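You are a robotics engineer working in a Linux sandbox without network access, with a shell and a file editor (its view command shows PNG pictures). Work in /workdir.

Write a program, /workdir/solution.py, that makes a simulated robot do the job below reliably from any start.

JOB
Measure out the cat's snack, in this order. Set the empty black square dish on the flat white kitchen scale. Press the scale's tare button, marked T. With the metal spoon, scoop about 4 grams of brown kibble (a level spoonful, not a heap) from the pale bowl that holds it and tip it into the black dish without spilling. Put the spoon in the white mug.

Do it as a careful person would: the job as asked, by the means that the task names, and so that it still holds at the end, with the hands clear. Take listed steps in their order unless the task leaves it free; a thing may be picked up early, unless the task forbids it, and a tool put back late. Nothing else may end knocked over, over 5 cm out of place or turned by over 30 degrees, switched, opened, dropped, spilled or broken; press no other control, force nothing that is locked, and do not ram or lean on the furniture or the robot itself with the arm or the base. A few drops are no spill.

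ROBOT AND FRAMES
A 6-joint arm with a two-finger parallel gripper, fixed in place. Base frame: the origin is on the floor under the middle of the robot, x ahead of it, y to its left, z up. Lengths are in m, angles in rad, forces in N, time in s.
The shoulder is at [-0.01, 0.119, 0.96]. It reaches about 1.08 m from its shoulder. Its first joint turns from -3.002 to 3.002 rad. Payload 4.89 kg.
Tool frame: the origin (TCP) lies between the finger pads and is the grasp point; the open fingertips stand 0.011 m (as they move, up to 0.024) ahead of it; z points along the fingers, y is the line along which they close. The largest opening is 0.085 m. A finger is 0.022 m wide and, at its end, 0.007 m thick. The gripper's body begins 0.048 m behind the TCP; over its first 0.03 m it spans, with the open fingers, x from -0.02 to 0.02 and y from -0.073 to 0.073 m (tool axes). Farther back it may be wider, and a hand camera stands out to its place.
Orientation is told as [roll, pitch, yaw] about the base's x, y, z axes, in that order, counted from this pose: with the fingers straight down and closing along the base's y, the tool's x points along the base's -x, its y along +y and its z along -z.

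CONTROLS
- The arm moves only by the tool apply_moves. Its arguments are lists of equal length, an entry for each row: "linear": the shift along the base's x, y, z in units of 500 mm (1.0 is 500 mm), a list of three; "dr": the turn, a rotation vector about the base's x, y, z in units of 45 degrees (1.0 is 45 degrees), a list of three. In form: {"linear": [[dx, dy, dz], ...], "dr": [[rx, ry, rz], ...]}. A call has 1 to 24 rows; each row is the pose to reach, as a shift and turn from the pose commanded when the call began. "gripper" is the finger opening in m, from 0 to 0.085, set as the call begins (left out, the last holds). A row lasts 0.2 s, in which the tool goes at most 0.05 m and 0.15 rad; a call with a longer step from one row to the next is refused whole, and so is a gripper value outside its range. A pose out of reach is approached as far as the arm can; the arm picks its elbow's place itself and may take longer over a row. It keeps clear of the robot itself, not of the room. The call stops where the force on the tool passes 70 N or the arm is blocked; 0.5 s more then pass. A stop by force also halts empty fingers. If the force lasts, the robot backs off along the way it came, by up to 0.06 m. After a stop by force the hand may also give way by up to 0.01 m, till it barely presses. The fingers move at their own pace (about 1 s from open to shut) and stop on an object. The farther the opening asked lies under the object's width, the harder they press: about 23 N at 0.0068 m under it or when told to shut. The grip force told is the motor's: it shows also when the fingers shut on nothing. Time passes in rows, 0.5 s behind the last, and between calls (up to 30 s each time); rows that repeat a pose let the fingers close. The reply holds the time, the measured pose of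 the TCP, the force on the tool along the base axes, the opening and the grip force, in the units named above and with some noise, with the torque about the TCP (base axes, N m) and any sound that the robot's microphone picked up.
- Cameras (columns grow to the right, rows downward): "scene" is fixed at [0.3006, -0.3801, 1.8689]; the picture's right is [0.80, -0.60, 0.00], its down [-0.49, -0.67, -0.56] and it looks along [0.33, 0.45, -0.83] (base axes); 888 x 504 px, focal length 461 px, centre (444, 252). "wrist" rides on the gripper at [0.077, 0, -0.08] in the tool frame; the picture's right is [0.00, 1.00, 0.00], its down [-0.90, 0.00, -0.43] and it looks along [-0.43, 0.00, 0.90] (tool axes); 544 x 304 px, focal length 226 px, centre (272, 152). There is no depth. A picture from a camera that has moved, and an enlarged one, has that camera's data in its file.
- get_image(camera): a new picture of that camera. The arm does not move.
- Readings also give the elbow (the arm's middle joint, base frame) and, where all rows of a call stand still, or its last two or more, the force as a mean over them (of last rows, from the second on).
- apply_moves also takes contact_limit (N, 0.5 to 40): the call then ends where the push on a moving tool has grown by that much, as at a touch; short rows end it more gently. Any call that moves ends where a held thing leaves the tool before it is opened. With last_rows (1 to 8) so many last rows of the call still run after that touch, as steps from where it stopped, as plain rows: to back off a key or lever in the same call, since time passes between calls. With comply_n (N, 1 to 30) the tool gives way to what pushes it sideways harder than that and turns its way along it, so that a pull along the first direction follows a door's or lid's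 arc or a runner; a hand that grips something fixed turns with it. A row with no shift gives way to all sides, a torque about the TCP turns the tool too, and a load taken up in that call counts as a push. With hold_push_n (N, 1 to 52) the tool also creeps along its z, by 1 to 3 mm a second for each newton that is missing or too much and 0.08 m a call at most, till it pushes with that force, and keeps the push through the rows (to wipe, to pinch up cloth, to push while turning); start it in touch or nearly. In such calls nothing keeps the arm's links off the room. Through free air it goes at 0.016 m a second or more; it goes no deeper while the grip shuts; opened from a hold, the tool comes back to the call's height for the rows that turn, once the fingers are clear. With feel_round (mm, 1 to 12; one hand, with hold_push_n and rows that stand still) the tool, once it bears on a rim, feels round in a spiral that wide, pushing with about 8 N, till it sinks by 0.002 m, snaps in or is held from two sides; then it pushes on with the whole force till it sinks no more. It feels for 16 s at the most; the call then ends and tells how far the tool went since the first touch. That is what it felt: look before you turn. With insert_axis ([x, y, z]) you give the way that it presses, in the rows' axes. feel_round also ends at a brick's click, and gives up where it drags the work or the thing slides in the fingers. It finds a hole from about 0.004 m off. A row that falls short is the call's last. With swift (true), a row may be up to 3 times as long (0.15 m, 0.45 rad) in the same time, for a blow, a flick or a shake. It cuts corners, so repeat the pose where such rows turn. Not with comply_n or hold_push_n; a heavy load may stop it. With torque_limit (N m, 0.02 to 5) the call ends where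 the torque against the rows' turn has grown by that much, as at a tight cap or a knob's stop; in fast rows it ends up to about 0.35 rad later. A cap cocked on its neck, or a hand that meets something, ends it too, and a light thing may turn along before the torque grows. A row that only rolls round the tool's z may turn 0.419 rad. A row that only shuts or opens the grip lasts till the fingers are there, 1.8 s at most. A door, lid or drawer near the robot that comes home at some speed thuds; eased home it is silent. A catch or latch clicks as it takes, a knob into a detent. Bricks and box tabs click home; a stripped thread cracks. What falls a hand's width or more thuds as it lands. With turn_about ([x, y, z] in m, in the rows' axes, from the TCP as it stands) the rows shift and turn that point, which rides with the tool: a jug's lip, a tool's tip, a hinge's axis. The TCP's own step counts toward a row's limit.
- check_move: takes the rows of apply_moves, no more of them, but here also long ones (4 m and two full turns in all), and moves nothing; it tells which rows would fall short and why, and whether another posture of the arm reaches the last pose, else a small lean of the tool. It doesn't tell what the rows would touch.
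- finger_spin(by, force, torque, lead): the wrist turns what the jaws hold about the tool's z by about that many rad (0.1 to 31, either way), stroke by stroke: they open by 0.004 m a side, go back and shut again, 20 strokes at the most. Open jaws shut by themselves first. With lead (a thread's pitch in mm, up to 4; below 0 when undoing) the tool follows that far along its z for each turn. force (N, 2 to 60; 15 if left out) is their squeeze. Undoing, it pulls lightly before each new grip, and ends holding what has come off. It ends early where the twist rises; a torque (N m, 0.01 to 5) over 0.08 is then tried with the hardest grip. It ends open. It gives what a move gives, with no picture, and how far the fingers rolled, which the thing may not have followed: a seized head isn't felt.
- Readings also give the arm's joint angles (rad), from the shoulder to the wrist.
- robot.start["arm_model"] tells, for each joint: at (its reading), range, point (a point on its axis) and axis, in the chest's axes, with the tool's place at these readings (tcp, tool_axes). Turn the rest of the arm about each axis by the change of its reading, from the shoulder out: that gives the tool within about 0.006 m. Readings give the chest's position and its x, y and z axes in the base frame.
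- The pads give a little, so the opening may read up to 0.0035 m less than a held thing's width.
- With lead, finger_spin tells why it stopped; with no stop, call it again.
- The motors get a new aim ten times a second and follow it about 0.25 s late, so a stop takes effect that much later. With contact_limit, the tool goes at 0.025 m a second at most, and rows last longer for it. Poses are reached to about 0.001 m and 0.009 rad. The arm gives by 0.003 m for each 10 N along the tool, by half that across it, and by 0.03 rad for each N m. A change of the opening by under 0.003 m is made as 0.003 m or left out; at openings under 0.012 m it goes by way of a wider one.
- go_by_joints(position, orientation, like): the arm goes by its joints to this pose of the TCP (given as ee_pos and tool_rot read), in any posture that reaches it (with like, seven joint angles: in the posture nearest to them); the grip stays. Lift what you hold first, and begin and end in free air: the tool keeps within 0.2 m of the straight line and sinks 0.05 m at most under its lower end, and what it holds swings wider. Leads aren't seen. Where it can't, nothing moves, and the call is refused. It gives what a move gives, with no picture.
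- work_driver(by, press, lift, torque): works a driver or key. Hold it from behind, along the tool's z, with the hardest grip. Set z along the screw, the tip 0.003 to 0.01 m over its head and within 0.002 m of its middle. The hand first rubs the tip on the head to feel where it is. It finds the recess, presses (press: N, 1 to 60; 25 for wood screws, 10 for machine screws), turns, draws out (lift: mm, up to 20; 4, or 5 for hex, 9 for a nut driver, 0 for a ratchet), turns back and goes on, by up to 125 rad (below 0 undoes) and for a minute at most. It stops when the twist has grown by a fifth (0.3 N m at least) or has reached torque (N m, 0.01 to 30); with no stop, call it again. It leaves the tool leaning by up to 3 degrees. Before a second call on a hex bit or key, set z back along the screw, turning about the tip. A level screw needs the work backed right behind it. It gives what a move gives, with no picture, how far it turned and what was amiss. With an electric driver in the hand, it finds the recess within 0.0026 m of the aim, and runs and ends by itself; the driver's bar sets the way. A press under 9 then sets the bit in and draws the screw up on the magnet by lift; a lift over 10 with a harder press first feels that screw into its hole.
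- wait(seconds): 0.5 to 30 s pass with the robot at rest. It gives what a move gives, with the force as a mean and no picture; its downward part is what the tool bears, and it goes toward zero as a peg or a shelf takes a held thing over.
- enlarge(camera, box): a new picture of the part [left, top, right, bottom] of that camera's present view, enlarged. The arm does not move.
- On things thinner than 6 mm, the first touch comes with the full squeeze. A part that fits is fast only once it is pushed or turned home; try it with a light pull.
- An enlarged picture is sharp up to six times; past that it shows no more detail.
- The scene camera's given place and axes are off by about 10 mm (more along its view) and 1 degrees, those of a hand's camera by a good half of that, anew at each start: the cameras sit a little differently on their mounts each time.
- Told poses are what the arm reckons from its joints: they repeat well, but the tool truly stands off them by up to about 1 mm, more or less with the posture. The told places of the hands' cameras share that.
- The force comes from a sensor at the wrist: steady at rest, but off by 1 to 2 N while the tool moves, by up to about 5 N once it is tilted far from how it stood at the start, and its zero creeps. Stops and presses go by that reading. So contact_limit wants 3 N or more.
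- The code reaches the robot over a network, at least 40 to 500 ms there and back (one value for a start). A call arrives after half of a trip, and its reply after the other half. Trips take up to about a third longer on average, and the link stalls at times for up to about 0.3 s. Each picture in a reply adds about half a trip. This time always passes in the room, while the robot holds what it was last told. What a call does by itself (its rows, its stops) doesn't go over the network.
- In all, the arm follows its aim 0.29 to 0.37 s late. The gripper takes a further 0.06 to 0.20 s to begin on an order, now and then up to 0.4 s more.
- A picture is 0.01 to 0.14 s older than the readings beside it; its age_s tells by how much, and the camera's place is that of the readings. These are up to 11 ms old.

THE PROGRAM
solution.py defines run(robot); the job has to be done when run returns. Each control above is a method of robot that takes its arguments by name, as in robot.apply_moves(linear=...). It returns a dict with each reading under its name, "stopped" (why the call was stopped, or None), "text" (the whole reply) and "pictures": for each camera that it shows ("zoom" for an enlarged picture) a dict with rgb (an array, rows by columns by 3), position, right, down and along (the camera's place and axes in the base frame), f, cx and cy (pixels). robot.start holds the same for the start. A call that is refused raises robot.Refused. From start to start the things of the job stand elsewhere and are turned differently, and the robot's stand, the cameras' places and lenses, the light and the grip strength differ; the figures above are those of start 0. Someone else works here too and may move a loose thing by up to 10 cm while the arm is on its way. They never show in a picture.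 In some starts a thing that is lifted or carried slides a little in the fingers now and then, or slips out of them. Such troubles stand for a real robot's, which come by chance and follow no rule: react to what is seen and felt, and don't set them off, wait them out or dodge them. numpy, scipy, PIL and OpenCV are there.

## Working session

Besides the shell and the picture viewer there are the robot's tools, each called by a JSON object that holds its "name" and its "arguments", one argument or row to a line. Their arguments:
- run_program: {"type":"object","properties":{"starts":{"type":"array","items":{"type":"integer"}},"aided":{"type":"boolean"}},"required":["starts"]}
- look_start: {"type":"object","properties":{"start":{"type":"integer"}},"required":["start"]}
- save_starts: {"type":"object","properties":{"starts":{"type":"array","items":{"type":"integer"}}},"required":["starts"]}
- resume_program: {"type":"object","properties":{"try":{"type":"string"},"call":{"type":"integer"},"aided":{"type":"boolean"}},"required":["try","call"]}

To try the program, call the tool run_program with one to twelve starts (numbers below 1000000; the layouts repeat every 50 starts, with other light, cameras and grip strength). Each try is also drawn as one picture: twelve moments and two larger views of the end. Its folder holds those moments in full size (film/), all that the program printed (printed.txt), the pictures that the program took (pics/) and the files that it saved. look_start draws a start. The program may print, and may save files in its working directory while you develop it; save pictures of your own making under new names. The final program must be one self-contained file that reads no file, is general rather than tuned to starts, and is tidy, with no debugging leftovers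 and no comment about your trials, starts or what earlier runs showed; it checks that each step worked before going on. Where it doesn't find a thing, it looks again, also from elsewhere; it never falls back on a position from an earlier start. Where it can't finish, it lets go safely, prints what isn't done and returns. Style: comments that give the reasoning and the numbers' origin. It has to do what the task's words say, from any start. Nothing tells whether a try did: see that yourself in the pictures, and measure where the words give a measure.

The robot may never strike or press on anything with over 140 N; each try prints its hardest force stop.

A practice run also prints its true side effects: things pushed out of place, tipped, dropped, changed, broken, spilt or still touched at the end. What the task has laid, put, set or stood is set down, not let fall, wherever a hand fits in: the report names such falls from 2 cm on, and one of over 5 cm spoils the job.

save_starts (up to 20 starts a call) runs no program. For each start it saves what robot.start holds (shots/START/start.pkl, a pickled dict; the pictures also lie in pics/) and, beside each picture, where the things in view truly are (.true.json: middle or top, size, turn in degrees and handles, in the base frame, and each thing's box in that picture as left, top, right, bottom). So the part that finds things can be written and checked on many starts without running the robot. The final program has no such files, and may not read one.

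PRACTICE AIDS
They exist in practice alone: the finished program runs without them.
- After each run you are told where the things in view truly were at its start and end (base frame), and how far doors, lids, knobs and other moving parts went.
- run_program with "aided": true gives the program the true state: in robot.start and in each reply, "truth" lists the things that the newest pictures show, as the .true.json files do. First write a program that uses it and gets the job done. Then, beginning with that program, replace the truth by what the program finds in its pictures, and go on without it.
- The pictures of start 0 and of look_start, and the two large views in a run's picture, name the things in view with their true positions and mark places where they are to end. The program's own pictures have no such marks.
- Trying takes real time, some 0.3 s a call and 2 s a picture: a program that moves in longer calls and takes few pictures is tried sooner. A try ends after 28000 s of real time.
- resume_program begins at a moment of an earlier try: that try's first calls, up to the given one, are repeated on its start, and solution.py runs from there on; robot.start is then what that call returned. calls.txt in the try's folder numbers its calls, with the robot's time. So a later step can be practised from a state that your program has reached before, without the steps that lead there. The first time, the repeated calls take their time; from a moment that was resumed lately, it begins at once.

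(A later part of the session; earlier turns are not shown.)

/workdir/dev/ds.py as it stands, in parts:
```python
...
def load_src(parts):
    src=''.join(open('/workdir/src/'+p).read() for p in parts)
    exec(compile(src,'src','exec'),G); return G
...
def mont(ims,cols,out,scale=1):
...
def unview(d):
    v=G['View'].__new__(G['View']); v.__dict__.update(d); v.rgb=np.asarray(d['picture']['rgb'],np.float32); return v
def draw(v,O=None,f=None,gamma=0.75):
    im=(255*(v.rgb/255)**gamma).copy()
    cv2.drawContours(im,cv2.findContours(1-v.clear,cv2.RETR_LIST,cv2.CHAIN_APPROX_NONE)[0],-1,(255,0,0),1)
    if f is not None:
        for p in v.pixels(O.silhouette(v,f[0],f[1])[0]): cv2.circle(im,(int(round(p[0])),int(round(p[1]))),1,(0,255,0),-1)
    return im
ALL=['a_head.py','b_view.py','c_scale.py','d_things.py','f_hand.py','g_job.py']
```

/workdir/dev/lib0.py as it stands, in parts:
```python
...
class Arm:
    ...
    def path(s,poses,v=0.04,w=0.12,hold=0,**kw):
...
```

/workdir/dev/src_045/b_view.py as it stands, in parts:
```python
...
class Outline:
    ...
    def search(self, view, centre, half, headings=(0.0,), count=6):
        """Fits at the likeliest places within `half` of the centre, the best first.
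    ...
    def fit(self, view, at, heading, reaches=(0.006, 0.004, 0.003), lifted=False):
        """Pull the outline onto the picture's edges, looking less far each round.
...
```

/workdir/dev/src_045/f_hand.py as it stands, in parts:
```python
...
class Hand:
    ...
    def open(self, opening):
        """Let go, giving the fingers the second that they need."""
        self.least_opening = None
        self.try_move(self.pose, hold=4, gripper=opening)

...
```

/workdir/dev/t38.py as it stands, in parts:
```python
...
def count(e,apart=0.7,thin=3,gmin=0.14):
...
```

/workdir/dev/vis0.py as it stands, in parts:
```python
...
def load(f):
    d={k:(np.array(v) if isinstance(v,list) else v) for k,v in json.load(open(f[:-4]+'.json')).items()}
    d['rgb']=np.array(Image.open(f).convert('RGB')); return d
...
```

```bash
cd /workdir && cat src/a_head.py src/b_view.py
```

```text
"""Measure out the cat's snack: dish on the scale, tare, 4 g of kibble, spoon in the mug.

Everything is found with the hand camera, which is first calibrated on the scale's
display. Each thing is looked at again just before it is used, since it may have been
moved, and each step is checked by the grip's opening, a picture or the display.

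The robot may stand at any angle to the worktop, so places are told in a frame that is
turned about the base's vertical until x points to the worktop's back and y along it.
Lengths are in m and angles in rad. The things' sizes were measured in rectified
pictures of them; heights count from the worktop.
"""
import copy
from collections import namedtuple
from contextlib import suppress

import cv2
import numpy as np
from scipy import ndimage
from scipy.optimize import least_squares
from scipy.spatial.distance import pdist
from scipy.spatial.transform import Rotation

UP = np.array([0.0, 0.0, 1.0])
DEG = np.pi / 180

# The hand, in the tool's frame (from the robot's description).
CAMERA_AT = np.array([0.077, 0.0, -0.08])
CAMERA_AXES = np.array([[0.0, -0.9026, -0.4305], [1.0, 0.0, 0.0], [0.0, -0.4305, 0.9026]])
CAMERA_SIZE = np.array([544, 304])
FINGER_REACH = 0.024            # shut fingertips, ahead of the TCP
WIDE_OPEN = 0.085

# A worktop's usual height. It only aims the first search; the true one is measured.
USUAL_WORKTOP = 0.90


class Trouble(Exception):
    """A step that cannot be finished."""


class Setback(Exception):
    """Something has slipped or moved: free the hand, look afresh and go on."""


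def level(heading):
    """The level unit vector at this heading from x."""
    return np.array([np.cos(heading), np.sin(heading), 0.0])


def turned(heading):
    """The rotation by this heading about the vertical."""
    return Rotation.from_rotvec(heading * UP).as_matrix()


def tool_axes(heading, dip=0.0):
    """Tool axes with x (the camera's side) at this heading, dipping below the level.

    Without dip the fingers point straight down; heading pi is the pose that the
    robot's orientation readings count from.
    """
    x = np.cos(dip) * level(heading) - np.sin(dip) * UP
    z = -np.cos(dip) * UP - np.sin(dip) * level(heading)
    return np.column_stack([x, np.cross(z, x), z])


def spoon_axes(heading, pitch):
    """Axes with x at this heading, pitched down by so much, and z on the upper side."""
    return tool_axes(heading, pitch) * (1, -1, -1)


def wrapped(angle, period=2 * np.pi):
    """The angle brought to within half a period of zero."""
    return (angle + period / 2) % period - period / 2


def flat_distance(a, b):
    return float(np.hypot(a[0] - b[0], a[1] - b[1]))


# ---------------------------------------------------------------------------------------
# Pictures

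def told_axes(picture):
    return np.column_stack([picture["right"], picture["down"], picture["along"]])


def told_from(picture, heading):
    """The picture with its camera's pose told in a frame that is turned by this heading."""
    return {**picture, **{key: np.asarray(picture[key]) @ turned(heading)
                          for key in ("position", "right", "down", "along")}}


class View:
    """A picture with its camera's geometry.

    `mount` corrects the told camera pose: a shift and a rotation vector in the camera's
    own axes.
    """

    def __init__(self, picture, mount):
        told = told_axes(picture)
        self.picture = picture
        self.origin = np.asarray(picture["position"]) + told @ mount[:3]
        self.axes = told @ Rotation.from_rotvec(mount[3:]).as_matrix()
        self.f = picture["f"]
        self.centre = np.array([picture["cx"], picture["cy"]]) - 0.5
        self.rgb = np.asarray(picture["rgb"], np.float32)
        self.clear = np.ones(self.rgb.shape[:2], np.uint8)

    def remounted(self, mount):
        """The same picture, with another correction of the camera's pose."""
        other = View(self.picture, mount)
        other.clear = self.clear
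        return other

    def hide(self, points):
        """Count what lies behind the hull of these points as out of sight."""
        hull = cv2.convexHull(np.round(self.pixels(points)).astype(np.int32))
        cv2.fillConvexPoly(self.clear, hull, 0)

    def pixels(self, points):
        local = (np.asarray(points) - self.origin) @ self.axes
        return self.centre + self.f * local[..., :2] / np.maximum(local[..., 2:], 0.005)

    def rays(self, pixels):
        slopes = (np.asarray(pixels) - self.centre) / self.f
        return np.concatenate([slopes, np.ones_like(slopes[..., :1])], -1) @ self.axes.T

    def on_plane(self, pixels, z):
        """Where the rays through these pixels meet the level plane at height z."""
        rays = self.rays(pixels)
        return self.origin + rays * ((z - self.origin[2]) / rays[..., 2])[..., None]

    def colours(self, points):
        """The colours at a 2-D array of points, and which of the points are in sight."""
        uv = self.pixels(points).astype(np.float32)
        rgb = cv2.remap(self.rgb, uv, None, cv2.INTER_LINEAR, borderMode=cv2.BORDER_REPLICATE)
        return rgb, cv2.remap(self.clear, uv, None, cv2.INTER_NEAREST) > 0

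    def pixel_size(self, point):
        return float(np.linalg.norm(point - self.origin)) / self.f

    def in_frame(self, origin, axes):
        """The same picture, for points that are given in another frame."""
        other = copy.copy(self)
        other.origin, other.axes = (self.origin - origin) @ axes, axes.T @ self.axes
        return other


def level_grid(centre, half, step):
    """Points of a level square about the centre: rows run along x, columns along y."""
    n = int(round(half / step))
    offsets = np.arange(-n, n + 1) * step
    return np.stack(np.broadcast_arrays(centre[0] + offsets[:, None],
                                        centre[1] + offsets[None, :], centre[2]), -1)


def grey(rgb):
    return rgb.mean(-1)


# Colour features are logarithms, so that exposure and colour cast only add a constant,
# which drops out of every comparison between a thing and what surrounds it. The added
# 10 grey levels keep the grain of dark parts small.

def brightness(rgb):
    return np.log(grey(rgb) + 10)


def warmth(rgb):
    """Red over blue: about 0 for steel and china, 0.4 for the wood, over 1 for kibble."""
    return np.log(rgb[..., 0] + 10) - np.log(rgb[..., 2] + 10)


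def greenness(rgb):
    """About 0.13 for the scale's display, and near 0 for wood and for white."""
    logs = np.log(rgb + 10)
    return logs[..., 1] - (logs[..., 0] + logs[..., 2]) / 2


def room_heading(views, near):
    """The heading of the room's axis that lies within 45 degrees of `near`.

    Most long edges (worktop, cupboards, floorboards) are level and run along an axis.
    Each votes, by its length, for the heading that it would have as a level line.
    """
    trials = near + np.arange(-45, 45, 0.1) * DEG
    votes = np.zeros(len(trials))
    for view in views:
        lines = cv2.createLineSegmentDetector().detect(grey(view.rgb).astype(np.uint8))[0]
        for ends in [] if lines is None else lines.reshape(-1, 2, 2):
            length = np.linalg.norm(ends[1] - ends[0])
            if length > 25:                      # pixels; from there on, good to 1.5 degrees
                along = np.cross(np.cross(*view.rays(ends)), UP)
                off = wrapped(trials - np.arctan2(along[1], along[0]), np.pi / 2)
                votes += length * np.exp(-0.5 * (off / (1.5 * DEG)) ** 2)
    if not votes.any():
        raise Trouble("the run of the worktop could not be made out")
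    return trials[votes.argmax()]


# A found thing: the middle of its foot, its heading, the share of its visible outline
# that the picture bears out, and its pitch if it does not lie level.
Found = namedtuple("Found", "at heading score pitch", defaults=[0.0])


class Outline:
    """A thing's outline seen from above, to be fitted to the edges in a picture.

    `rings` are (inset, height) pairs: the outline, drawn in by so much, at that height;
    the first is the rim. `feature` is a colour feature that rises by at least `step`
    along the normals. For a shiny thing, a step in brightness either way counts too.
    """

    def __init__(self, points, normals, rings, feature, step, shiny=False):
        flat = np.zeros(len(points))
        self.normals = np.column_stack([normals, flat])
        self.rings = np.array([np.column_stack([points - inset * normals, flat + height])
                               for inset, height in rings])
        self.feature, self.step, self.shiny = feature, step, shiny

    def search(self, view, centre, half, headings=(0.0,), count=6):
        """Fits at the likeliest places within `half` of the centre, the best first.

        The rim is slid over a level picture of the feature's slopes. The slopes are
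        capped, so that many faint edges that agree outvote a single strong one.
        """
        cell, rim = 0.002, self.rings[0]
        margin = int(np.linalg.norm(rim[:, :2], axis=1).max() / cell) + 2
        grid = level_grid(centre + rim[:, 2].mean() * UP, half + margin * cell, cell)
        rgb, seen = view.colours(grid)
        slopes = np.array([3 * ndimage.gaussian_filter(self.feature(rgb), 1.2, order=order)
                           for order in ((1, 0), (0, 1))]) * seen
        slopes /= np.maximum(np.hypot(*slopes), self.step)
        votes = []
        for heading in headings:
            kernels = np.zeros((2 * margin + 1, 2 * margin + 1, 2), np.float32)
            cells = np.round((rim @ turned(heading).T)[:, :2] / cell).astype(int) + margin
            np.add.at(kernels, tuple(cells.T), (self.normals @ turned(heading).T)[:, :2])
            votes.append(sum(cv2.filter2D(slopes[i], -1, kernels[..., i]) for i in (0, 1)))
        votes = np.array(votes)[:, margin:-margin, margin:-margin]
        best = votes.max(0)
        peaks = np.argwhere(best == ndimage.maximum_filter(best, 9))
        fits = [self.fit(view, np.append(grid[row + margin, column + margin, :2], centre[2]),
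                         headings[votes[:, row, column].argmax()])
                for row, column in peaks[np.argsort(-best[tuple(peaks.T)])[:count]]]
        return sorted(fits, key=lambda found: -found.score)

    def silhouette(self, view, at, heading):
        """Points and normals of the outline, each on the ring that shows outermost."""
        normals = self.normals @ turned(heading).T
        rings = at + self.rings @ turned(heading).T
        outermost = outward_slope(view, rings, normals).argmax(0)
        return rings[outermost, np.arange(len(normals))], normals

    def edges(self, view, at, heading, reach):
        """For each point of the silhouette: the offset of the sharpest rise within reach,
        whether that rise is high enough, and whether the point is in sight."""
        points, normals = self.silhouette(view, at, heading)
        blur = max(view.pixel_size(at), reach / 8)
        offsets = np.arange(-reach - 3 * blur, reach + 3 * blur, blur / 4)
        rgb, seen = view.colours(points[:, None] + normals[:, None] * offsets[:, None])
        # Scaled so that a sharp step gives its own height.
        rise, brighter = (10 * ndimage.gaussian_filter1d(feature(rgb), 4, order=1, mode="nearest")
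                          for feature in (self.feature, brightness))
        rise += 0.5 * self.shiny * np.abs(brighter)
        rise[:, np.abs(offsets) > reach] = -np.inf
        # A logarithm rises fastest on an edge's dark side, so the plain colours place it.
        change = ndimage.gaussian_filter1d(rgb, 4, axis=1, order=1, mode="nearest")
        near = np.abs(offsets - offsets[rise.argmax(1), None]) <= 1.5 * blur
        steepest = (np.linalg.norm(change, axis=-1) * near).argmax(1)
        return (points, normals, offsets[steepest], rise.max(1) > self.step,
                seen[:, np.abs(offsets) < min(reach, 0.003)].all(1))

    def fit(self, view, at, heading, reaches=(0.006, 0.004, 0.003), lifted=False):
        """Pull the outline onto the picture's edges, looking less far each round.

        For a `lifted` thing the height is fitted, by its size, in place of the heading.
        """
        at = np.array(at, float)
        for reach in reaches:
            points, normals, offsets, sharp, seen = self.edges(view, at, heading, reach)
            use = sharp & seen
            if use.sum() < 0.3 * len(use):
                return Found(at, heading, 0.0)
            third = (outward_slope(view, points, normals) if lifted
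                     else np.cross(points - at, normals)[:, 2])
            design = np.column_stack([normals[:, :2], third])[use]
            change = robust_solution(design, offsets[use], reach / 5)
            at += change * (1, 1, lifted)
            heading += 0.0 if lifted else change[2]
        return Found(at, heading, self.score(view, at, heading))

    def fit_in_space(self, views, at, heading, pitch):
        """Fit the height and the pitch as well, which takes views from several places."""
        origin = np.zeros(3)
        for reach in (0.014, 0.01, 0.007, 0.005, 0.003, 0.003):
            axes, rows = spoon_axes(heading, pitch), []
            for view in views:
                own = view.in_frame(at, axes)
                points, normals, offsets, sharp, seen = self.edges(own, origin, 0.0, reach)
                slope = outward_slope(own, points, normals)
                rows.append(np.column_stack([normals[:, :2], slope, np.cross(points, normals)[:, 2],
                                             -slope * points[:, 0], offsets])[sharp & seen])
            rows = np.vstack(rows)
            change = robust_solution(rows[:, :5], rows[:, 5], reach / 5, prior=1e-4)
            at, heading, pitch = at + axes @ change[:3], heading + change[3], pitch + change[4]
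        axes = spoon_axes(heading, pitch)
        score = np.mean([self.score(view.in_frame(at, axes), origin, 0.0) for view in views])
        return Found(at, heading, score, pitch)

    def score(self, view, at, heading):
        _, _, offsets, sharp, seen = self.edges(view, at, heading, 0.004)
        near = np.abs(offsets) < 0.001 + view.pixel_size(at)
        return (sharp & seen & near).sum() / max(seen.sum(), 0.6 * len(seen))

    def contrast(self, view, found, inset, drop=0.0):
        """Brightness and warmth inside the rim, less those 8 mm outside the silhouette."""
        points, normals = self.silhouette(view, found.at, found.heading)
        inside = found.at + self.rings[0] @ turned(found.heading).T - inset * normals - drop * UP
        rgb, seen = view.colours(np.array([inside, points + 0.008 * normals]))
        inner, outer = rgb[:, seen.all(0) | ~seen.all(0).any()]
        return brightness(inner) - brightness(outer), warmth(inner) - warmth(outer)


def outward_slope(view, points, normals):
    """How far the rays to these points run along the normals for each metre of descent."""
    rays = points - view.origin
    return (rays * normals).sum(-1) / -rays[..., 2]


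def robust_solution(design, values, scale, prior=1e-6):
    """Least squares in which values off by much more than `scale` hardly count."""
    solution = np.zeros(design.shape[1])
    for width in (8, 4, 2, 1, 1, 1):
        weights = 1 / (1 + ((design @ solution - values) / (width * scale)) ** 2) ** 2
        weighted = design.T * weights
        solution = np.linalg.solve(weighted @ design + prior * np.eye(len(solution)),
                                   weighted @ values)
    return solution


def rounded_box(half_x, half_y, radius, spacing):
    """Points and outward normals round a box with rounded corners (or round a circle)."""
    points, normals = [], []
    for quarter in range(4):
        out, along = level(quarter * np.pi / 2)[:2], level((quarter + 1) * np.pi / 2)[:2]
        depth, half = (half_x, half_y) if quarter % 2 == 0 else (half_y, half_x)
        count = int(2 * (half - radius) / spacing)
        for share in (np.arange(count) + 0.5) / max(count, 1):
            points.append(out * depth + along * (half - radius) * (2 * share - 1))
            normals.append(out)
        count = int(radius * np.pi / 2 / spacing)
        for share in (np.arange(count) + 0.5) / max(count, 1):
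            normal = level((quarter + share) * np.pi / 2)[:2]
            points.append(out * (depth - radius) + along * (half - radius) + normal * radius)
            normals.append(normal)
    return np.array(points), np.array(normals)
```

```bash
cd /workdir && cat src/d_things.py; sed -n 296,380p src/g_job.py
```

```text
# ---------------------------------------------------------------------------------------
# The loose things

DISH_HALF, DISH_HEIGHT = 0.050, 0.044
BOWL_RADIUS, BOWL_HEIGHT = 0.0653, 0.043
MUG_RADIUS, MUG_WALL, MUG_HEIGHT, MUG_FLOOR = 0.039, 0.0035, 0.096, 0.013

# The spoon's frame: origin under its tip as it lies, x from the handle to the tip.
SPOON_LENGTH, HANDLE_THICKNESS = 0.179, 0.003
CUP_HALF, CUP_HEIGHT = np.array([0.0275, 0.0175]), 0.008

PIECE_RADIUS = 0.0038
OVERHANG = 0.016                # how far a load can stand out past the cup's rim
PIECE_GRAMS = 0.47              # by the scale, so 8 or 9 pieces make 4 g


def cup_rim():
    """Points and normals of the cup's elliptic rim, but for the stretch at the handle."""
    angles = np.linspace(-155 * DEG, 155 * DEG, 44)
    circle = np.column_stack([np.cos(angles), np.sin(angles)])
    normals = circle / CUP_HALF
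    return (circle - (1, 0)) * CUP_HALF, normals / np.linalg.norm(normals, axis=1)[:, None]


def spoon_outline():
    """About its middle: the cup's rim, the handle (7 mm wide, growing to 14) and its end."""
    points, normals = (list(part) for part in cup_rim())
    heights = [CUP_HEIGHT] * len(points)
    for share in np.linspace(0.05, 0.95, 28):
        x = -2 * CUP_HALF[0] - share * (SPOON_LENGTH - 2 * CUP_HALF[0])
        for side in (1, -1):
            points.append((x, side * 0.0035 * (1 + share)))
            normals.append((0.0, side))
    for y in (-0.003, 0.0, 0.003):
        points.append((-SPOON_LENGTH, y))
        normals.append((-1.0, 0.0))
    heights += [HANDLE_THICKNESS] * (len(points) - len(heights))
    return Outline(np.array(points) + (SPOON_LENGTH / 2, 0.0), np.array(normals),
                   [(0.0, np.array(heights))], warmth, 0.07)


def mug_outline():
    """The mug's rim is a bright ring: its inner edge, and its outer edge facing in."""
    points, normals = rounded_box(MUG_RADIUS, MUG_RADIUS, MUG_RADIUS, 0.004)
    return Outline(np.vstack([points - MUG_WALL * normals, points]), np.vstack([normals, -normals]),
                   [(0.0, MUG_HEIGHT)], brightness, 0.08)


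# Colour tests, each set about half way between the thing's own contrast and none.

def is_black(outline, view, found):
    return np.median(outline.contrast(view, found, 0.012)[0]) < -0.7


def holds_kibble(outline, view, found):
    floor = [outline.contrast(view, found, inset, drop=0.032)[1] for inset in (0.03, 0.04, 0.05)]
    return np.percentile(np.concatenate(floor), 85) > 0.35


def is_steel(outline, view, found):
    brighter, warmer = outline.contrast(view, found, 0.003)
    return np.median(warmer) < -0.12 and abs(np.median(brighter)) < 0.7


def is_white(outline, view, found):
    rim = view.colours((found.at + outline.rings[0])[None])[0]
    return np.median(brightness(rim)) > np.median(brightness(view.rgb))


# `least_score` is low where part of the outline never shows: the dish's foot in its own
# shadow, the mug's rim in front of its own white wall.
Thing = namedtuple("Thing", "name outline headings least_score colour_test")

DISH = Thing("dish", Outline(*rounded_box(DISH_HALF, DISH_HALF, 0.018, 0.004),
                             [(0.0, DISH_HEIGHT), (0.002, 0.004)], brightness, 0.2),
             tuple(np.arange(0, 90, 6) * DEG), 0.55, is_black)
BOWL = Thing("bowl", Outline(*rounded_box(BOWL_RADIUS, BOWL_RADIUS, BOWL_RADIUS, 0.004),
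                             [(0.0, BOWL_HEIGHT), (0.0053, 0.026), (0.009, 0.0155), (0.013, 0.01)],
                             lambda rgb: warmth(rgb) - brightness(rgb) / 8, 0.08, shiny=True),
             (0.0,), 0.55, holds_kibble)
SPOON = Thing("spoon", spoon_outline(), tuple(np.arange(0, 360, 4) * DEG), 0.7, is_steel)
MUG = Thing("mug", mug_outline(), (0.0,), 0.48, is_white)
CUP = Outline(*cup_rim(), [(0.0, CUP_HEIGHT)], warmth, 0.07, shiny=True)


def spot(thing, view, centre, half):
    """The thing, if the picture shows it within `half` of the centre and near enough."""
    for found in thing.outline.search(view, centre, half, thing.headings):
        rim = found.at + thing.outline.rings[0, 0, 2] * UP
        # Past 2.3 mm to a pixel, any streak passes for an edge.
        if (found.score >= thing.least_score and view.pixel_size(rim) < 0.0023
                and thing.colour_test(thing.outline, view, found)):
            return found
    return None


def bowl_in_place(view, at):
    """The bowl, if it still stands there.

    A spoon held over it hides the kibble and up to half of the rim. That is too little
    for a search, but enough to check a known place.
    """
    found = BOWL.outline.fit(view, at, 0.0)
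    return found if found.score > 0.45 and flat_distance(found.at, at) < 0.006 else None


def spot_propped_spoon(views, centre):
    """The spoon, if it lies near this point of the worktop with the bowl holding it up.

    It can lie level across the rim, with its cup in the bowl, or with its cup on the rim
    and its end on the worktop; the fit starts from each of these heights and pitches.
    """
    fits = [SPOON.outline.fit_in_space(views, found.at, found.heading, pitch * DEG)
            for height, pitch in ((BOWL_HEIGHT, 0), (BOWL_HEIGHT, 24), (BOWL_HEIGHT / 2, -18))
            for found in SPOON.outline.search(views[0], centre + height * UP, 0.11,
                                              SPOON.headings, count=3)]
    best = max(fits, key=lambda fit: fit.score)
    return best if best.score > 0.6 and best.at[2] > centre[2] + 0.01 else None


def count_pieces(view):
    """The pieces of kibble on the held spoon, from a picture given in the spoon's frame.

    What is brown is covered with discs of a piece's size, those along its free edge
    first, so that pieces which lie on top of others count too. Such a pile may hide one
    altogether, so it counts half a piece more.
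    """
    radius = 10                 # of a piece, in the grid's cells
    grid = level_grid(np.array([-0.015, 0.0, 0.012]), 0.038, PIECE_RADIUS / radius)
    rgb, seen = view.colours(grid)
    in_cup, in_reach = (np.linalg.norm((grid[..., :2] + (CUP_HALF[0], 0)) / (CUP_HALF + margin),
                                       axis=-1) < 1 for margin in (-0.001, OVERHANG))
    seen |= in_cup
    warm = warmth(cv2.GaussianBlur(rgb, (0, 0), 0.8))
    # Wood in shadow is up to 0.6 warmer than the steel, the darkest pieces 1.0.
    load = seen & in_reach & (warm > np.percentile(warm[in_cup], 30) + 0.78)

    def share(mask, inner, outer):
        distance = np.hypot(*np.mgrid[-13:14, -13:14]) / radius
        ring = ((distance >= inner) & (distance <= outer)).astype(np.float32)
        return cv2.filter2D(mask.astype(np.float32), -1, ring / ring.sum())

    bare = seen & ~load
    outside, free_edge = share(bare, 0.0, 0.9), share(bare, 1.05, 1.25)
    fits = (outside < 0.12) & (share(load, 0.0, 1.0) > 0.5)
    rows, columns = np.indices(load.shape)
    centres = []
    while True:
        # Slivers under 1 mm wide are the brown shade between pieces. One that lies under
        # another still shows a crescent of a seventh of its disc.
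        load = ndimage.binary_opening(load, np.ones((3, 3)))
        gain = share(load, 0.0, 1.0)
        merit = np.where(fits & (gain > 0.14), gain + free_edge - 3 * outside, -np.inf)
        row, column = np.unravel_index(merit.argmax(), merit.shape)
        if merit[row, column] == -np.inf:
            # Side by side, pieces show 2.1 radii apart or more; in a pile, under 1.7.
            return len(centres) + 0.5 * (len(centres) > 1 and pdist(centres).min() < 1.9 * radius)
        apart = np.hypot(rows - row, columns - column) / radius
        load &= apart > 1.1
        fits &= apart > 0.7
        centres.append((row, column))


def handle_shows(view, mug):
    """Whether a handle crosses the mouth of the mug that stands there.

    The white wall shades smoothly, with a curvature of the brightness under 0.03 per
    square millimetre; along the edges of a handle it is over 0.1.
    """
    grid = level_grid(MUG_HEIGHT * UP, MUG_RADIUS, 0.001)
    curvature = ndimage.gaussian_laplace(brightness(view.colours(mug + grid)[0]), 1.5)
    inside = np.linalg.norm(grid[..., :2], axis=-1) < MUG_RADIUS - 0.009
    return np.percentile(np.abs(curvature[inside]), 97) > 0.055
            self.carry_dish(self.pinch_dish(dish, bowl))
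            self.scale_stands(self.look_at(self.scale.at))
        raise Setback("the dish is not on the pan")

    @staticmethod
    def dish_pose(foot, heading):
        """The pinch on a wall of a dish standing there, the pads reaching 0.03 down it."""
        wall = foot + (DISH_HALF - 0.0015) * level(heading - np.pi / 2)
        return Pose(wall + (DISH_HEIGHT - 0.03 + FINGER_REACH) * UP, heading, 0.0)

    def pinch_dish(self, dish, bowl):
        """The dish is wider than the grip, so take the wall that faces the robot."""
        def merit(heading):
            gap = flat_distance(self.dish_pose(dish.at, heading).at, bowl.at) - BOWL_RADIUS
            return np.cos(heading - STROKE + 10 * DEG) - 50 * max(0.04 - gap, 0.0)

        heading = self.hand.nearest_heading(max(dish.heading + np.arange(4) * np.pi / 2, key=merit))
        heading = min(heading, 300 * DEG)
        self.travel(shifted(self.dish_pose(dish.at, heading), 0.045 * UP), gripper=0.026)
        dish = self.confirm(DISH, dish)
        if self.hand.touches(self.dish_pose(dish.at, heading), limit=4, step=0.005):
            raise Setback("a finger met the dish's rim")
        if not self.hand.shut_on(0.0012, 0.008):         # the wall is 3 mm thick
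            raise Setback("the fingers missed the dish")
        return dish._replace(heading=heading)

    def carry_dish(self, dish):
        """Carry it just higher than the bowl, so that a slip does no harm.

        That is 0.029 over the scale, about as far as the dish can slide down the pads.
        """
        pan, heading = self.on_scale(PAN_AT), STROKE + self.scale.heading
        height, path = BOWL_HEIGHT + 0.004, [dish.at, pan]
        if flat_distance(dish.at, pan) > 0.08:
            path[1:1] = [np.array([min(at[0], self.front + LANE), at[1], at[2]]) for at in path]
        self.hand.move(self.dish_pose(self.above(dish.at, height), dish.heading), step=0.012)
        self.note(DISH, pan)
        self.hand.move(*(self.dish_pose(self.above(at, height), heading) for at in path[1:]),
                       step=0.025)
        if not self.scale_stands(self.hand.look()):
            pan, heading = self.on_scale(PAN_AT), STROKE + self.scale.heading
            self.hand.move(self.dish_pose(self.above(pan, height), heading), step=0.025)
        if not self.hand.touches(self.dish_pose(self.above(pan, -0.005), heading)):
            raise Setback("the dish met nothing to stand on")
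        self.hand.open(0.026)
        self.hand.rise(0.06, step=0.02)

    # The tare

    def tare(self):
        """Press T with the shut fingertips, harder each time, until the display shows 0."""
        for force in (8, 14, 24, 40):
            button = self.on_scale(BUTTON_AT) + (BUTTON_HEIGHT + FINGER_REACH) * UP
            over = Pose(button + 0.012 * UP, np.pi, 0.0)
            self.travel(shifted(over, 0.04 * UP), gripper=0.0)
            self.hand.move(over, step=0.02)
            if not self.scale_stands(self.hand.look()):
                raise Setback("the scale is not where it was")
            # The arm gives 0.3 mm to the newton, and the button travels 2 mm.
            self.hand.touches(over._replace(at=button - (0.006 + 0.0003 * force) * UP), force)
            self.hand.move(shifted(over, 0.04 * UP), step=0.02)
            if self.weigh() == 0:
                self.done.add(STEPS[1])
                return
        raise Trouble("the scale did not tare")

    # The spoon

    def take_spoon_off_worktop(self):
        found, seat = self.locate(SPOON), HeldSpoon(self.hand, EDGE_GRIP)
        self.travel(Pose(self.above(found.at, 0.14), np.pi, 0.0), gripper=0.024)
        # Where the wrist's stop leaves the fingers a few degrees off, they square the
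        # spoon up as they shut.
        heading = self.hand.nearest_heading(found.heading)

        def over(spoon, height):
            pinch = spoon.at + (SPOON_LENGTH / 2 - EDGE_GRIP.length) * level(spoon.heading)
            tip = pinch + EDGE_GRIP.length * level(heading) + (CUP_HEIGHT + height) * UP
            return seat.pose(tip, heading, 0.0)

        self.travel(over(found, 0.11))
        if self.hand.touches(over(found, 0.025), limit=6, step=0.005):
            raise Setback("something stands in the way of the spoon")
        found = self.confirm(SPOON, found)
        # The handle is only 3 mm thick, so the fingertips have to rest on the worktop.
```

```bash
cd /workdir && cat > dev/t52.py <<'E'
import sys; sys.path.insert(0,'dev')
from ds import *
G=load_src(ALL)
run=sys.argv[1]
L=[e for e in pickle.load(open(run+'/log.pkl','rb')) if e['tag']=='seat']
ims=[]
CUP=G['CUP']
for k,e in enumerate(L[:int(sys.argv[2])]):
    v=unview(e['view'])
    fits=[CUP.fit(v,(x,0.0,z),0.0,(0.005,0.003,0.002),lifted=True) for x in (0.0,-0.006,-0.012,0.006) for z in (0.0,-0.012)]
    b=max(fits,key=lambda f:f.score)
    print(k,[( (1e3*f.at).round(1).tolist(),round(f.score,2)) for f in fits[:4]], 'best',(1e3*b.at).round(1),round(b.score,2))
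    im=draw(v,CUP,(b.at,0.0))
    ims.append(cv2.resize(im,(408,228)))
mont(ims,4,'a')
E
python dev/t52.py runs/048_start1480 16
```

```text
0 [([3.1, 0.4, 6.1], np.float64(1.0)), ([3.1, 0.4, 6.2], np.float64(1.0)), ([3.1, 0.4, 6.2], np.float64(1.0)), ([3.1, 0.4, 6.2], np.float64(1.0))] best [3.1 0.4 6.1] 1.0
1 [([3.0, 0.3, 8.7], np.float64(1.0)), ([3.0, 0.3, 8.8], np.float64(1.0)), ([3.0, 0.3, 8.7], np.float64(1.0)), ([3.0, 0.3, 8.6], np.float64(1.0))] best [3.  0.3 8.7] 1.0
2 [([1.4, 0.4, 7.1], np.float64(0.93)), ([1.4, 0.4, 7.1], np.float64(0.93)), ([1.4, 0.4, 7.1], np.float64(0.93)), ([1.4, 0.4, 7.2], np.float64(0.93))] best [1.4 0.4 7.1] 0.93
3 [([1.2, 0.2, 7.1], np.float64(0.95)), ([1.2, 0.2, 7.1], np.float64(0.95)), ([1.2, 0.2, 7.1], np.float64(0.95)), ([1.2, 0.2, 7.1], np.float64(0.95))] best [1.2 0.2 7.1] 0.95
4 [([2.2, -0.1, 6.6], np.float64(1.0)), ([2.2, -0.1, 6.6], np.float64(1.0)), ([2.2, -0.1, 6.6], np.float64(1.0)), ([2.2, -0.0, 6.6], np.float64(1.0))] best [ 2.2 -0.1  6.6] 1.0
5 [([1.9, -0.1, 6.6], np.float64(0.95)), ([1.9, -0.1, 6.6], np.float64(0.95)), ([1.9, -0.1, 6.6], np.float64(0.95)), ([1.9, -0.1, 6.7], np.float64(0.95))] best [ 1.9 -0.1  6.6] 0.95
6 [([0.0, -0.0, 4.5], np.float64(0.98)), ([0.0, -0.0, 4.5], np.float64(0.98)), ([0.0, -0.0, 4.5], np.float64(0.98)), ([0.0, -0.0, 4.5], np.float64(0.98))] best [ 0.  -0.   4.5] 0.98
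7 [([0.1, 0.0, 4.3], np.float64(0.98)), ([0.1, 0.0, 4.3], np.float64(0.98)), ([0.1, 0.0, 4.3], np.float64(0.98)), ([0.1, 0.0, 4.3], np.float64(0.98))] best [0.  0.  4.5] 1.0
8 [([0.0, 0.0, 4.5], np.float64(1.0)), ([0.0, 0.0, 4.5], np.float64(1.0)), ([0.0, 0.0, 4.5], np.float64(1.0)), ([0.0, -0.0, 4.5], np.float64(1.0))] best [0.  0.  4.5] 1.0
9 [([0.8, -0.2, 7.4], np.float64(1.0)), ([0.8, -0.2, 7.4], np.float64(1.0)), ([0.8, -0.2, 7.4], np.float64(1.0)), ([0.8, -0.2, 7.4], np.float64(1.0))] best [ 0.8 -0.2  7.4] 1.0
10 [([0.7, -0.1, 7.7], np.float64(0.95)), ([0.7, -0.1, 7.6], np.float64(0.95)), ([0.7, -0.1, 7.6], np.float64(0.95)), ([0.7, -0.1, 7.6], np.float64(0.95))] best [ 0.7 -0.1  7.7] 0.95
11 [([2.0, 0.3, 6.3], np.float64(1.0)), ([2.1, 0.3, 6.4], np.float64(1.0)), ([2.1, 0.3, 6.3], np.float64(1.0)), ([2.1, 0.3, 6.3], np.float64(1.0))] best [2.  0.3 6.3] 1.0
12 [([-2.0, 0.2, 7.2], np.float64(0.95)), ([-2.0, 0.2, 7.2], np.float64(0.95)), ([-1.9, 0.2, 7.2], np.float64(0.95)), ([-2.0, 0.2, 7.2], np.float64(0.95))] best [-2.   0.2  7.2] 0.95
13 [([-2.1, 0.1, 7.5], np.float64(1.0)), ([-2.1, 0.1, 7.4], np.float64(1.0)), ([-2.1, 0.1, 7.5], np.float64(1.0)), ([-2.0, 0.1, 7.4], np.float64(1.0))] best [-2.1  0.1  7.5] 1.0
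14 [([2.2, 0.5, 7.1], np.float64(1.0)), ([2.2, 0.5, 7.1], np.float64(1.0)), ([2.2, 0.5, 7.1], np.float64(1.0)), ([2.2, 0.5, 7.0], np.float64(1.0))] best [2.2 0.5 7.1] 1.0
15 [([2.3, 0.2, 6.9], np.float64(0.89)), ([2.3, 0.2, 7.0], np.float64(0.89)), ([2.3, 0.2, 7.0], np.float64(0.89)), ([2.3, 0.2, 7.0], np.float64(0.89))] best [2.3 0.2 6.9] 0.89
```

View /workdir/view/a.png

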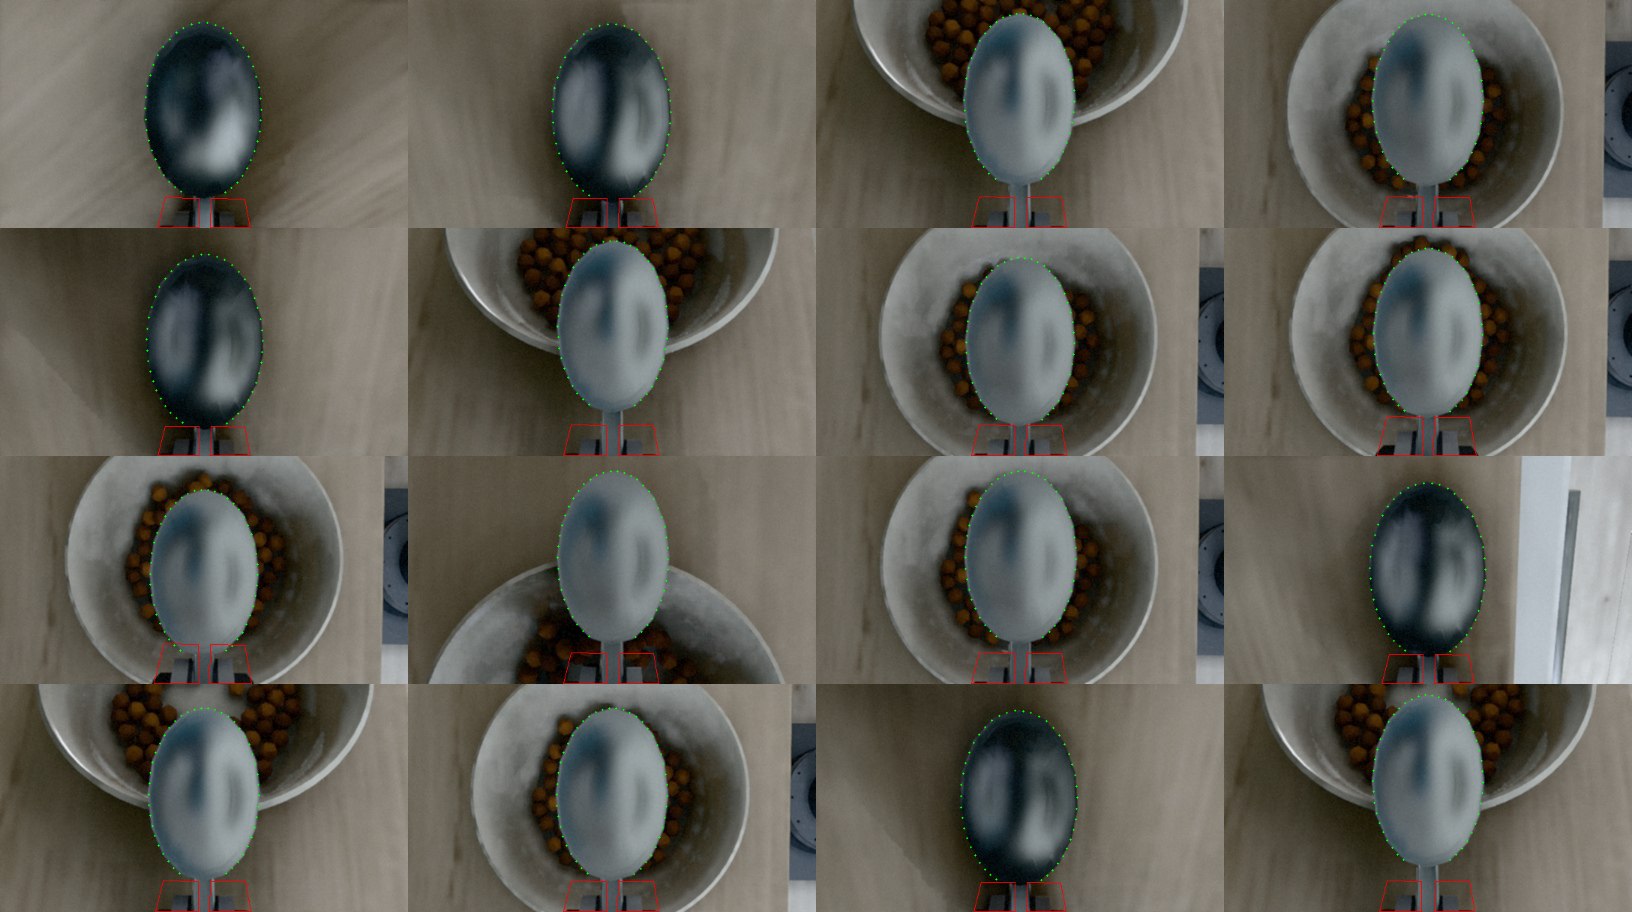

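```bash
cd /workdir && cat src/c_scale.py; cat > dev/t53.py <<'E'
import glob,re,numpy as np
for f in sorted(glob.glob('runs/0[34]*_start*/trace.txt')):
    t=open(f).read()
    m=re.search(r'\[([^\]]*)\] facing',t)
    errs=[float(x) for x in re.findall(r'seat err (\S+) slide \[[^\]]*\] open \S+ \w+ *\n',t)]
    if not m or not errs: continue
    mount=np.array(m.group(1).split(),float)
    print(f.split('/')[1],(1e3*mount[:3]).round(1),'err med %.1f min %.1f max %.1f'%(np.median(errs),min(errs),max(errs)),'nofit',t.count('NOFIT'))
E
python dev/t53.py
```

```text
# ---------------------------------------------------------------------------------------
# The scale. Its frame: origin in the middle of the display, x toward the pan, y to the left.

SCALE_HEIGHT = 0.018
DISPLAY_HALF = np.array([0.012, 0.030])
BUTTON_AT, BUTTON_HEIGHT = np.array([0.0, -0.055, 0.0]), 0.003
PAN_AT = np.array([0.104, 0.0, 0.0])
BODY_AT, BODY_HALF = np.array([0.086, 0.0, 0.0]), np.array([0.11, 0.085])
DISPLAY = Outline(*rounded_box(*DISPLAY_HALF, 0.0, 0.002), [(0.0, 0.0)], brightness, 0.06)


def find_scale(view, centre, half):
    """The display near this point: a green box with the black button in line with it."""
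    step = 0.001
    grid = level_grid(centre, half, step)
    rgb, seen = view.colours(grid)
    green = cv2.GaussianBlur(greenness(rgb), (0, 0), 1.5)
    green -= ndimage.uniform_filter(green, 90)
    mask = cv2.morphologyEx(((green > 0.04) & seen).astype(np.uint8), cv2.MORPH_CLOSE,
                            np.ones((9, 9), np.uint8))
    best = None
    for contour in cv2.findContours(mask, cv2.RETR_EXTERNAL, cv2.CHAIN_APPROX_NONE)[0]:
        # Swapped, the contour's points are (row, column), which is (x, y).
        middle, sides, angle = cv2.minAreaRect(np.ascontiguousarray(contour[..., ::-1]))
        if not (0.016 < min(sides) * step < 0.034 and 0.046 < max(sides) * step < 0.075):
            continue
        at = grid[0, 0] + np.array([*middle, 0.0]) * step
        across = angle * DEG + (np.pi / 2 if sides[0] > sides[1] else 0.0)
        # While its height is only a guess, the whole scale may show larger or smaller.
        to_button = BUTTON_AT * max(sides) * step / (2 * DISPLAY_HALF[1])
        for heading in (across, across + np.pi):
            if button_shows(view, at, at + turned(heading) @ to_button):
                found = DISPLAY.fit(view, at, wrapped(heading), (0.004, 0.003, 0.002))
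                if best is None or found.score > best.score:
                    best = found
    return best if best is not None and best.score > 0.4 else None


def button_shows(view, at, button):
    """Whether a dark spot on a white top lies where this scale's button would be.

    The top is about the brightest thing in sight, and the display 0.8 as bright.
    """
    rgb, seen = view.colours(level_grid(button, 0.014, 0.001))
    top = np.percentile(grey(rgb), 75)
    dark = grey(rgb) < 0.5 * top
    display = grey(view.colours(level_grid(at, 0.012, 0.001))[0])
    return (seen.mean() > 0.6 and 0.06 < dark.mean() < 0.4 and dark[7:-7, 7:-7].mean() > 0.25
            and top > 0.5 * np.percentile(grey(view.rgb), 90)
            and 0.55 * top < np.percentile(display, 75) < top)


def solve_mount(sightings):
    """The camera's true seat and the display's pose, from (view, found) pairs.

    The display's edges, carried back from every picture, must fall on one box. Turning
    the hand shows the camera's sideways error, tilting it the error along the tool.
    """
    marks = []
    for view, found in sightings:
        points, normals, offsets, sharp, seen = DISPLAY.edges(view, found.at, found.heading, 0.0018)
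        use = sharp & seen
        marks.append((view.picture, view.pixels(points + normals * offsets[:, None])[use], use))

    def misfits(x):
        result = []
        for picture, pixels, use in marks:
            local = (View(picture, x[:6]).on_plane(pixels, x[8]) - x[6:9]) @ turned(x[9])
            normals = DISPLAY.normals[use]
            result.append((local * normals).sum(1) - np.abs(normals[:, :2]) @ x[10:])
        return result

    first = sightings[0][1]
    # The weak pulls on the mount and on the box's size only matter if views or sides are missing.
    x = least_squares(lambda x: np.concatenate(misfits(x) + [0.05 * x[:6], x[10:] - DISPLAY_HALF]),
                      np.r_[np.zeros(6), first.at, first.heading, DISPLAY_HALF],
                      x_scale=0.001, loss="soft_l1", f_scale=0.0004).x
    return x[:6], first._replace(at=x[6:9], heading=x[9])


def refined_mount(sightings):
    """The mount, and the scale with its score in the picture that suits it least.

    Through a wrong mount the display shows up to a fifth too large, and its outline can
    miss a side. So it is fitted anew through the first solution, and solved again.
    """
    mount, scale = solve_mount(sightings)
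    views = [view.remounted(mount) for view, _ in sightings]
    mount, scale = solve_mount([(view, DISPLAY.fit(view, scale.at, scale.heading))
                                for view in views])
    return mount, scale._replace(score=min(
        DISPLAY.score(view.remounted(mount), scale.at, scale.heading) for view in views))


# The display's bold digits, each stretched to fill 7 by 9 cells.
DIGITS = np.array([[[cell == "#" for cell in glyph] for glyph in row.split()] for row in """
..###.. ...##.. .#####. ..####. ...###. .###### ..####. ####### .#####. .#####.
.##.##. #####.. ###.### .##.### ...###. .##.... .##.### ....### ###.### ###.##.
##...## ...##.. .....## .....## ..####. .##.... ##..... ....##. ##...## ##...##
##...## ...##.. ....### ....##. .##.##. .#####. ######. ...##.. .##.##. ##...##
##...## ...##.. ...###. ..####. .#..##. .##.### ####### ...##.. .#####. #######
##...## ...##.. ..###.. ....### ##..##. .....## ##...## ..##... ##...## .######
##...## ...##.. .##.... ##...## ####### .#...## ##...## ..##... ##...## .....##
.##.##. ..###.. ###.... ###.### ....##. ###.### .##.### ..##... ###.### ###.##.
..###.. ####### ####### .#####. ....##. .####.. .#####. .###... .#####. .####..
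""".strip().splitlines()], np.float32).transpose(1, 0, 2)


def read_grams(view, scale):
    """The whole grams on the display, or None if it cannot be read."""
    down, right = np.arange(-0.0112, 0.0113, 0.0002), np.arange(-0.028, 0.0281, 0.0002)
    face = np.stack(np.broadcast_arrays(-down[:, None], -right[None, :], 0.0), -1)
    rgb, seen = view.colours(scale.at + face @ turned(scale.heading).T)
    shade = cv2.GaussianBlur(grey(rgb), (0, 0), 1)
    ink = shade < np.percentile(shade, [3, 60]).mean()
    labels, _ = ndimage.label(ink)
    boxes = sorted((box for box in ndimage.find_objects(labels) if ink[box].sum() > 100),
                   key=lambda box: box[1].start)
    if not seen.all() or len(boxes) < 2:
        return None
    text = ""
    for box in boxes[:-1]:                       # the last sign is the unit, "g"
        height, width = ink[box].shape
        if height < 30:
            text += "-"
            continue
        # A digit is 0.7 as wide as it is high; blur can join two of them.
        for part in np.array_split(ink[box], max(round(width / height / 0.75), 1), axis=1):
            glyph = cv2.resize(part.astype(np.float32), (7, 9), interpolation=cv2.INTER_AREA)
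            likeness = [np.corrcoef(glyph.ravel(), digit.ravel())[0, 1] for digit in DIGITS]
            if not max(likeness) > 0.6:
                return None
            text += str(np.argmax(likeness))
    return int(text) if text.removeprefix("-").isdigit() else None
035_start133 [-1.5  1.9 -1.5] err med 0.6 min 0.6 max 1.1 nofit 0
035_start183 [7.8 4.2 8.3] err med 1.4 min 0.1 max 2.0 nofit 0
035_start233 [ 1.1  2.  12.7] err med 0.5 min -0.1 max 0.9 nofit 0
035_start33 [ 0.7 -5.6 -0.7] err med 1.1 min 0.0 max 1.4 nofit 0
035_start83 [ -4.9   1.  -15.6] err med 2.5 min 1.8 max 2.7 nofit 0
039_start133 [-1.4  2.5 -1.4] err med 0.7 min 0.4 max 1.3 nofit 0
039_start183 [7.7 4.6 8.4] err med 1.5 min 0.6 max 1.5 nofit 0
039_start283 [  0.2  -2.4 -11.5] err med 1.2 min 0.8 max 1.4 nofit 0
039_start333 [-0.7 -3.   7.3] err med 1.5 min 0.8 max 1.5 nofit 0
039_start81 [5.4 0.8 6.5] err med 0.8 min 0.7 max 1.3 nofit 0
039_start86 [-0.7 -2.1  3.9] err med 0.8 min -0.2 max 1.2 nofit 0
039_start88 [-5.7  3.5 -0.2] err med 0.1 min 0.1 max 1.5 nofit 0
039_start89 [-7.5 -4.8 -7.9] err med 0.9 min 0.7 max 1.5 nofit 0
041_start102 [-0.2 -1.3 -1.3] err med -0.2 min -0.2 max 1.0 nofit 0
041_start117 [1.9 1.  2.3] err med 0.7 min 0.0 max 0.8 nofit 0
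041_start129 [ 1.   1.8 -0.5] err med 0.7 min 0.5 max 0.8 nofit 0
041_start130 [-4.2  2.5  7.9] err med 0.9 min 0.6 max 1.3 nofit 0
041_start136 [ 1.5 -0.3 -9. ] err med 2.0 min 0.8 max 2.0 nofit 0
041_start138 [-3.4 -0.2 -1.7] err med 1.0 min 0.8 max 1.2 nofit 0
041_start183 [7.3 5.9 9.2] err med 0.6 min 0.0 max 0.9 nofit 0
041_start383 [ 2.9 -3.2  7.1] err med 0.2 min 0.2 max 0.4 nofit 0
043_start103 [4.3 3.8 3.3] err med 0.3 min 0.2 max 1.1 nofit 0
043_start104 [-0.1  1.4  1.7] err med 1.0 min 0.6 max 1.4 nofit 0
043_start116 [-7.  -2.   3.9] err med 0.2 min 0.2 max 0.9 nofit 0
043_start118 [-1.2  2.5 16.7] err med 0.4 min 0.2 max 0.7 nofit 0
043_start121 [ 3.2 -1.2 -4. ] err med 0.7 min 0.5 max 2.0 nofit 0
043_start125 [1.  1.5 6.2] err med 0.2 min 0.0 max 1.2 nofit 0
043_start126 [ 8.4  8.8 -4.6] err med 1.4 min 1.1 max 1.9 nofit 0
043_start127 [ 1.7 -6.1  6.6] err med 0.1 min -0.0 max 0.7 nofit 0
043_start146 [ 5.  -1.5 -8.6] err med 2.1 min 1.1 max 2.2 nofit 0
043_start41 [ 0.3 -5.4 11.4] err med 0.9 min 0.4 max 1.1 nofit 0
043_start91 [ 1.7 -4.1 -8.6] err med 0.7 min 0.3 max 1.2 nofit 0
043_start94 [ 6.9  3.1 -4.4] err med 1.0 min 0.1 max 1.9 nofit 0
047_start1102 [ -1.7   1.9 -12.5] err med 1.2 min 1.1 max 1.6 nofit 0
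047_start1156 [ 0.4 -7.6  1.6] err med 0.3 min -0.3 max 1.0 nofit 0
047_start1208 [ 9.7 -1.2 -6. ] err med 0.9 min 0.9 max 2.0 nofit 0
047_start1261 [ 1.3 -5.5  2.1] err med 0.7 min 0.5 max 1.1 nofit 0
047_start1314 [ 2.9 -1.3 -7.1] err med 0.9 min 0.9 max 1.4 nofit 0
047_start1370 [ 5.5  4.5 -3.5] err med 0.0 min -0.2 max 0.9 nofit 0
047_start1423 [-0.6 -5.7 -1.9] err med 0.2 min -0.0 max 0.7 nofit 0
047_start1480 [  2.1   1.7 -20. ] err med 5.2 min 2.6 max 5.6 nofit 12
047_start1589 [ 1.7 -2.8  7. ] err med 0.4 min 0.1 max 0.8 nofit 0
047_start1645 [10.5  2.   4. ] err med 0.3 min -0.2 max 1.4 nofit 0
047_start1697 [4.8 4.4 1.3] err med 0.7 min 0.3 max 1.4 nofit 0
048_start1156 [ 0.4 -6.   2.3] err med 1.3 min 0.6 max 1.7 nofit 0
048_start1480 [  2.1   1.5 -20. ] err med 4.5 min 4.5 max 4.5 nofit 38
048_start1534 [ 2.2 -2.   3.5] err med 0.5 min -0.8 max 1.0 nofit 0
048_start16 [ 3.2  1.2 -6.4] err med 0.5 min 0.2 max 0.6 nofit 0
048_start18 [-0.   5.1  3.6] err med 1.0 min 0.8 max 2.1 nofit 0
048_start183 [7.8 5.6 8.7] err med 1.5 min 0.4 max 1.5 nofit 0
048_start3 [-1.4 -1.9  7.2] err med 0.6 min 0.3 max 1.1 nofit 0
048_start333 [-0.8 -2.5  7.6] err med 0.4 min -0.4 max 0.4 nofit 0
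048_start66 [ 2.2  1.1 -7.8] err med 1.2 min 0.8 max 1.9 nofit 0
048_start76 [-2.6  2.7  8.3] err med 0.6 min 0.5 max 0.7 nofit 0
```

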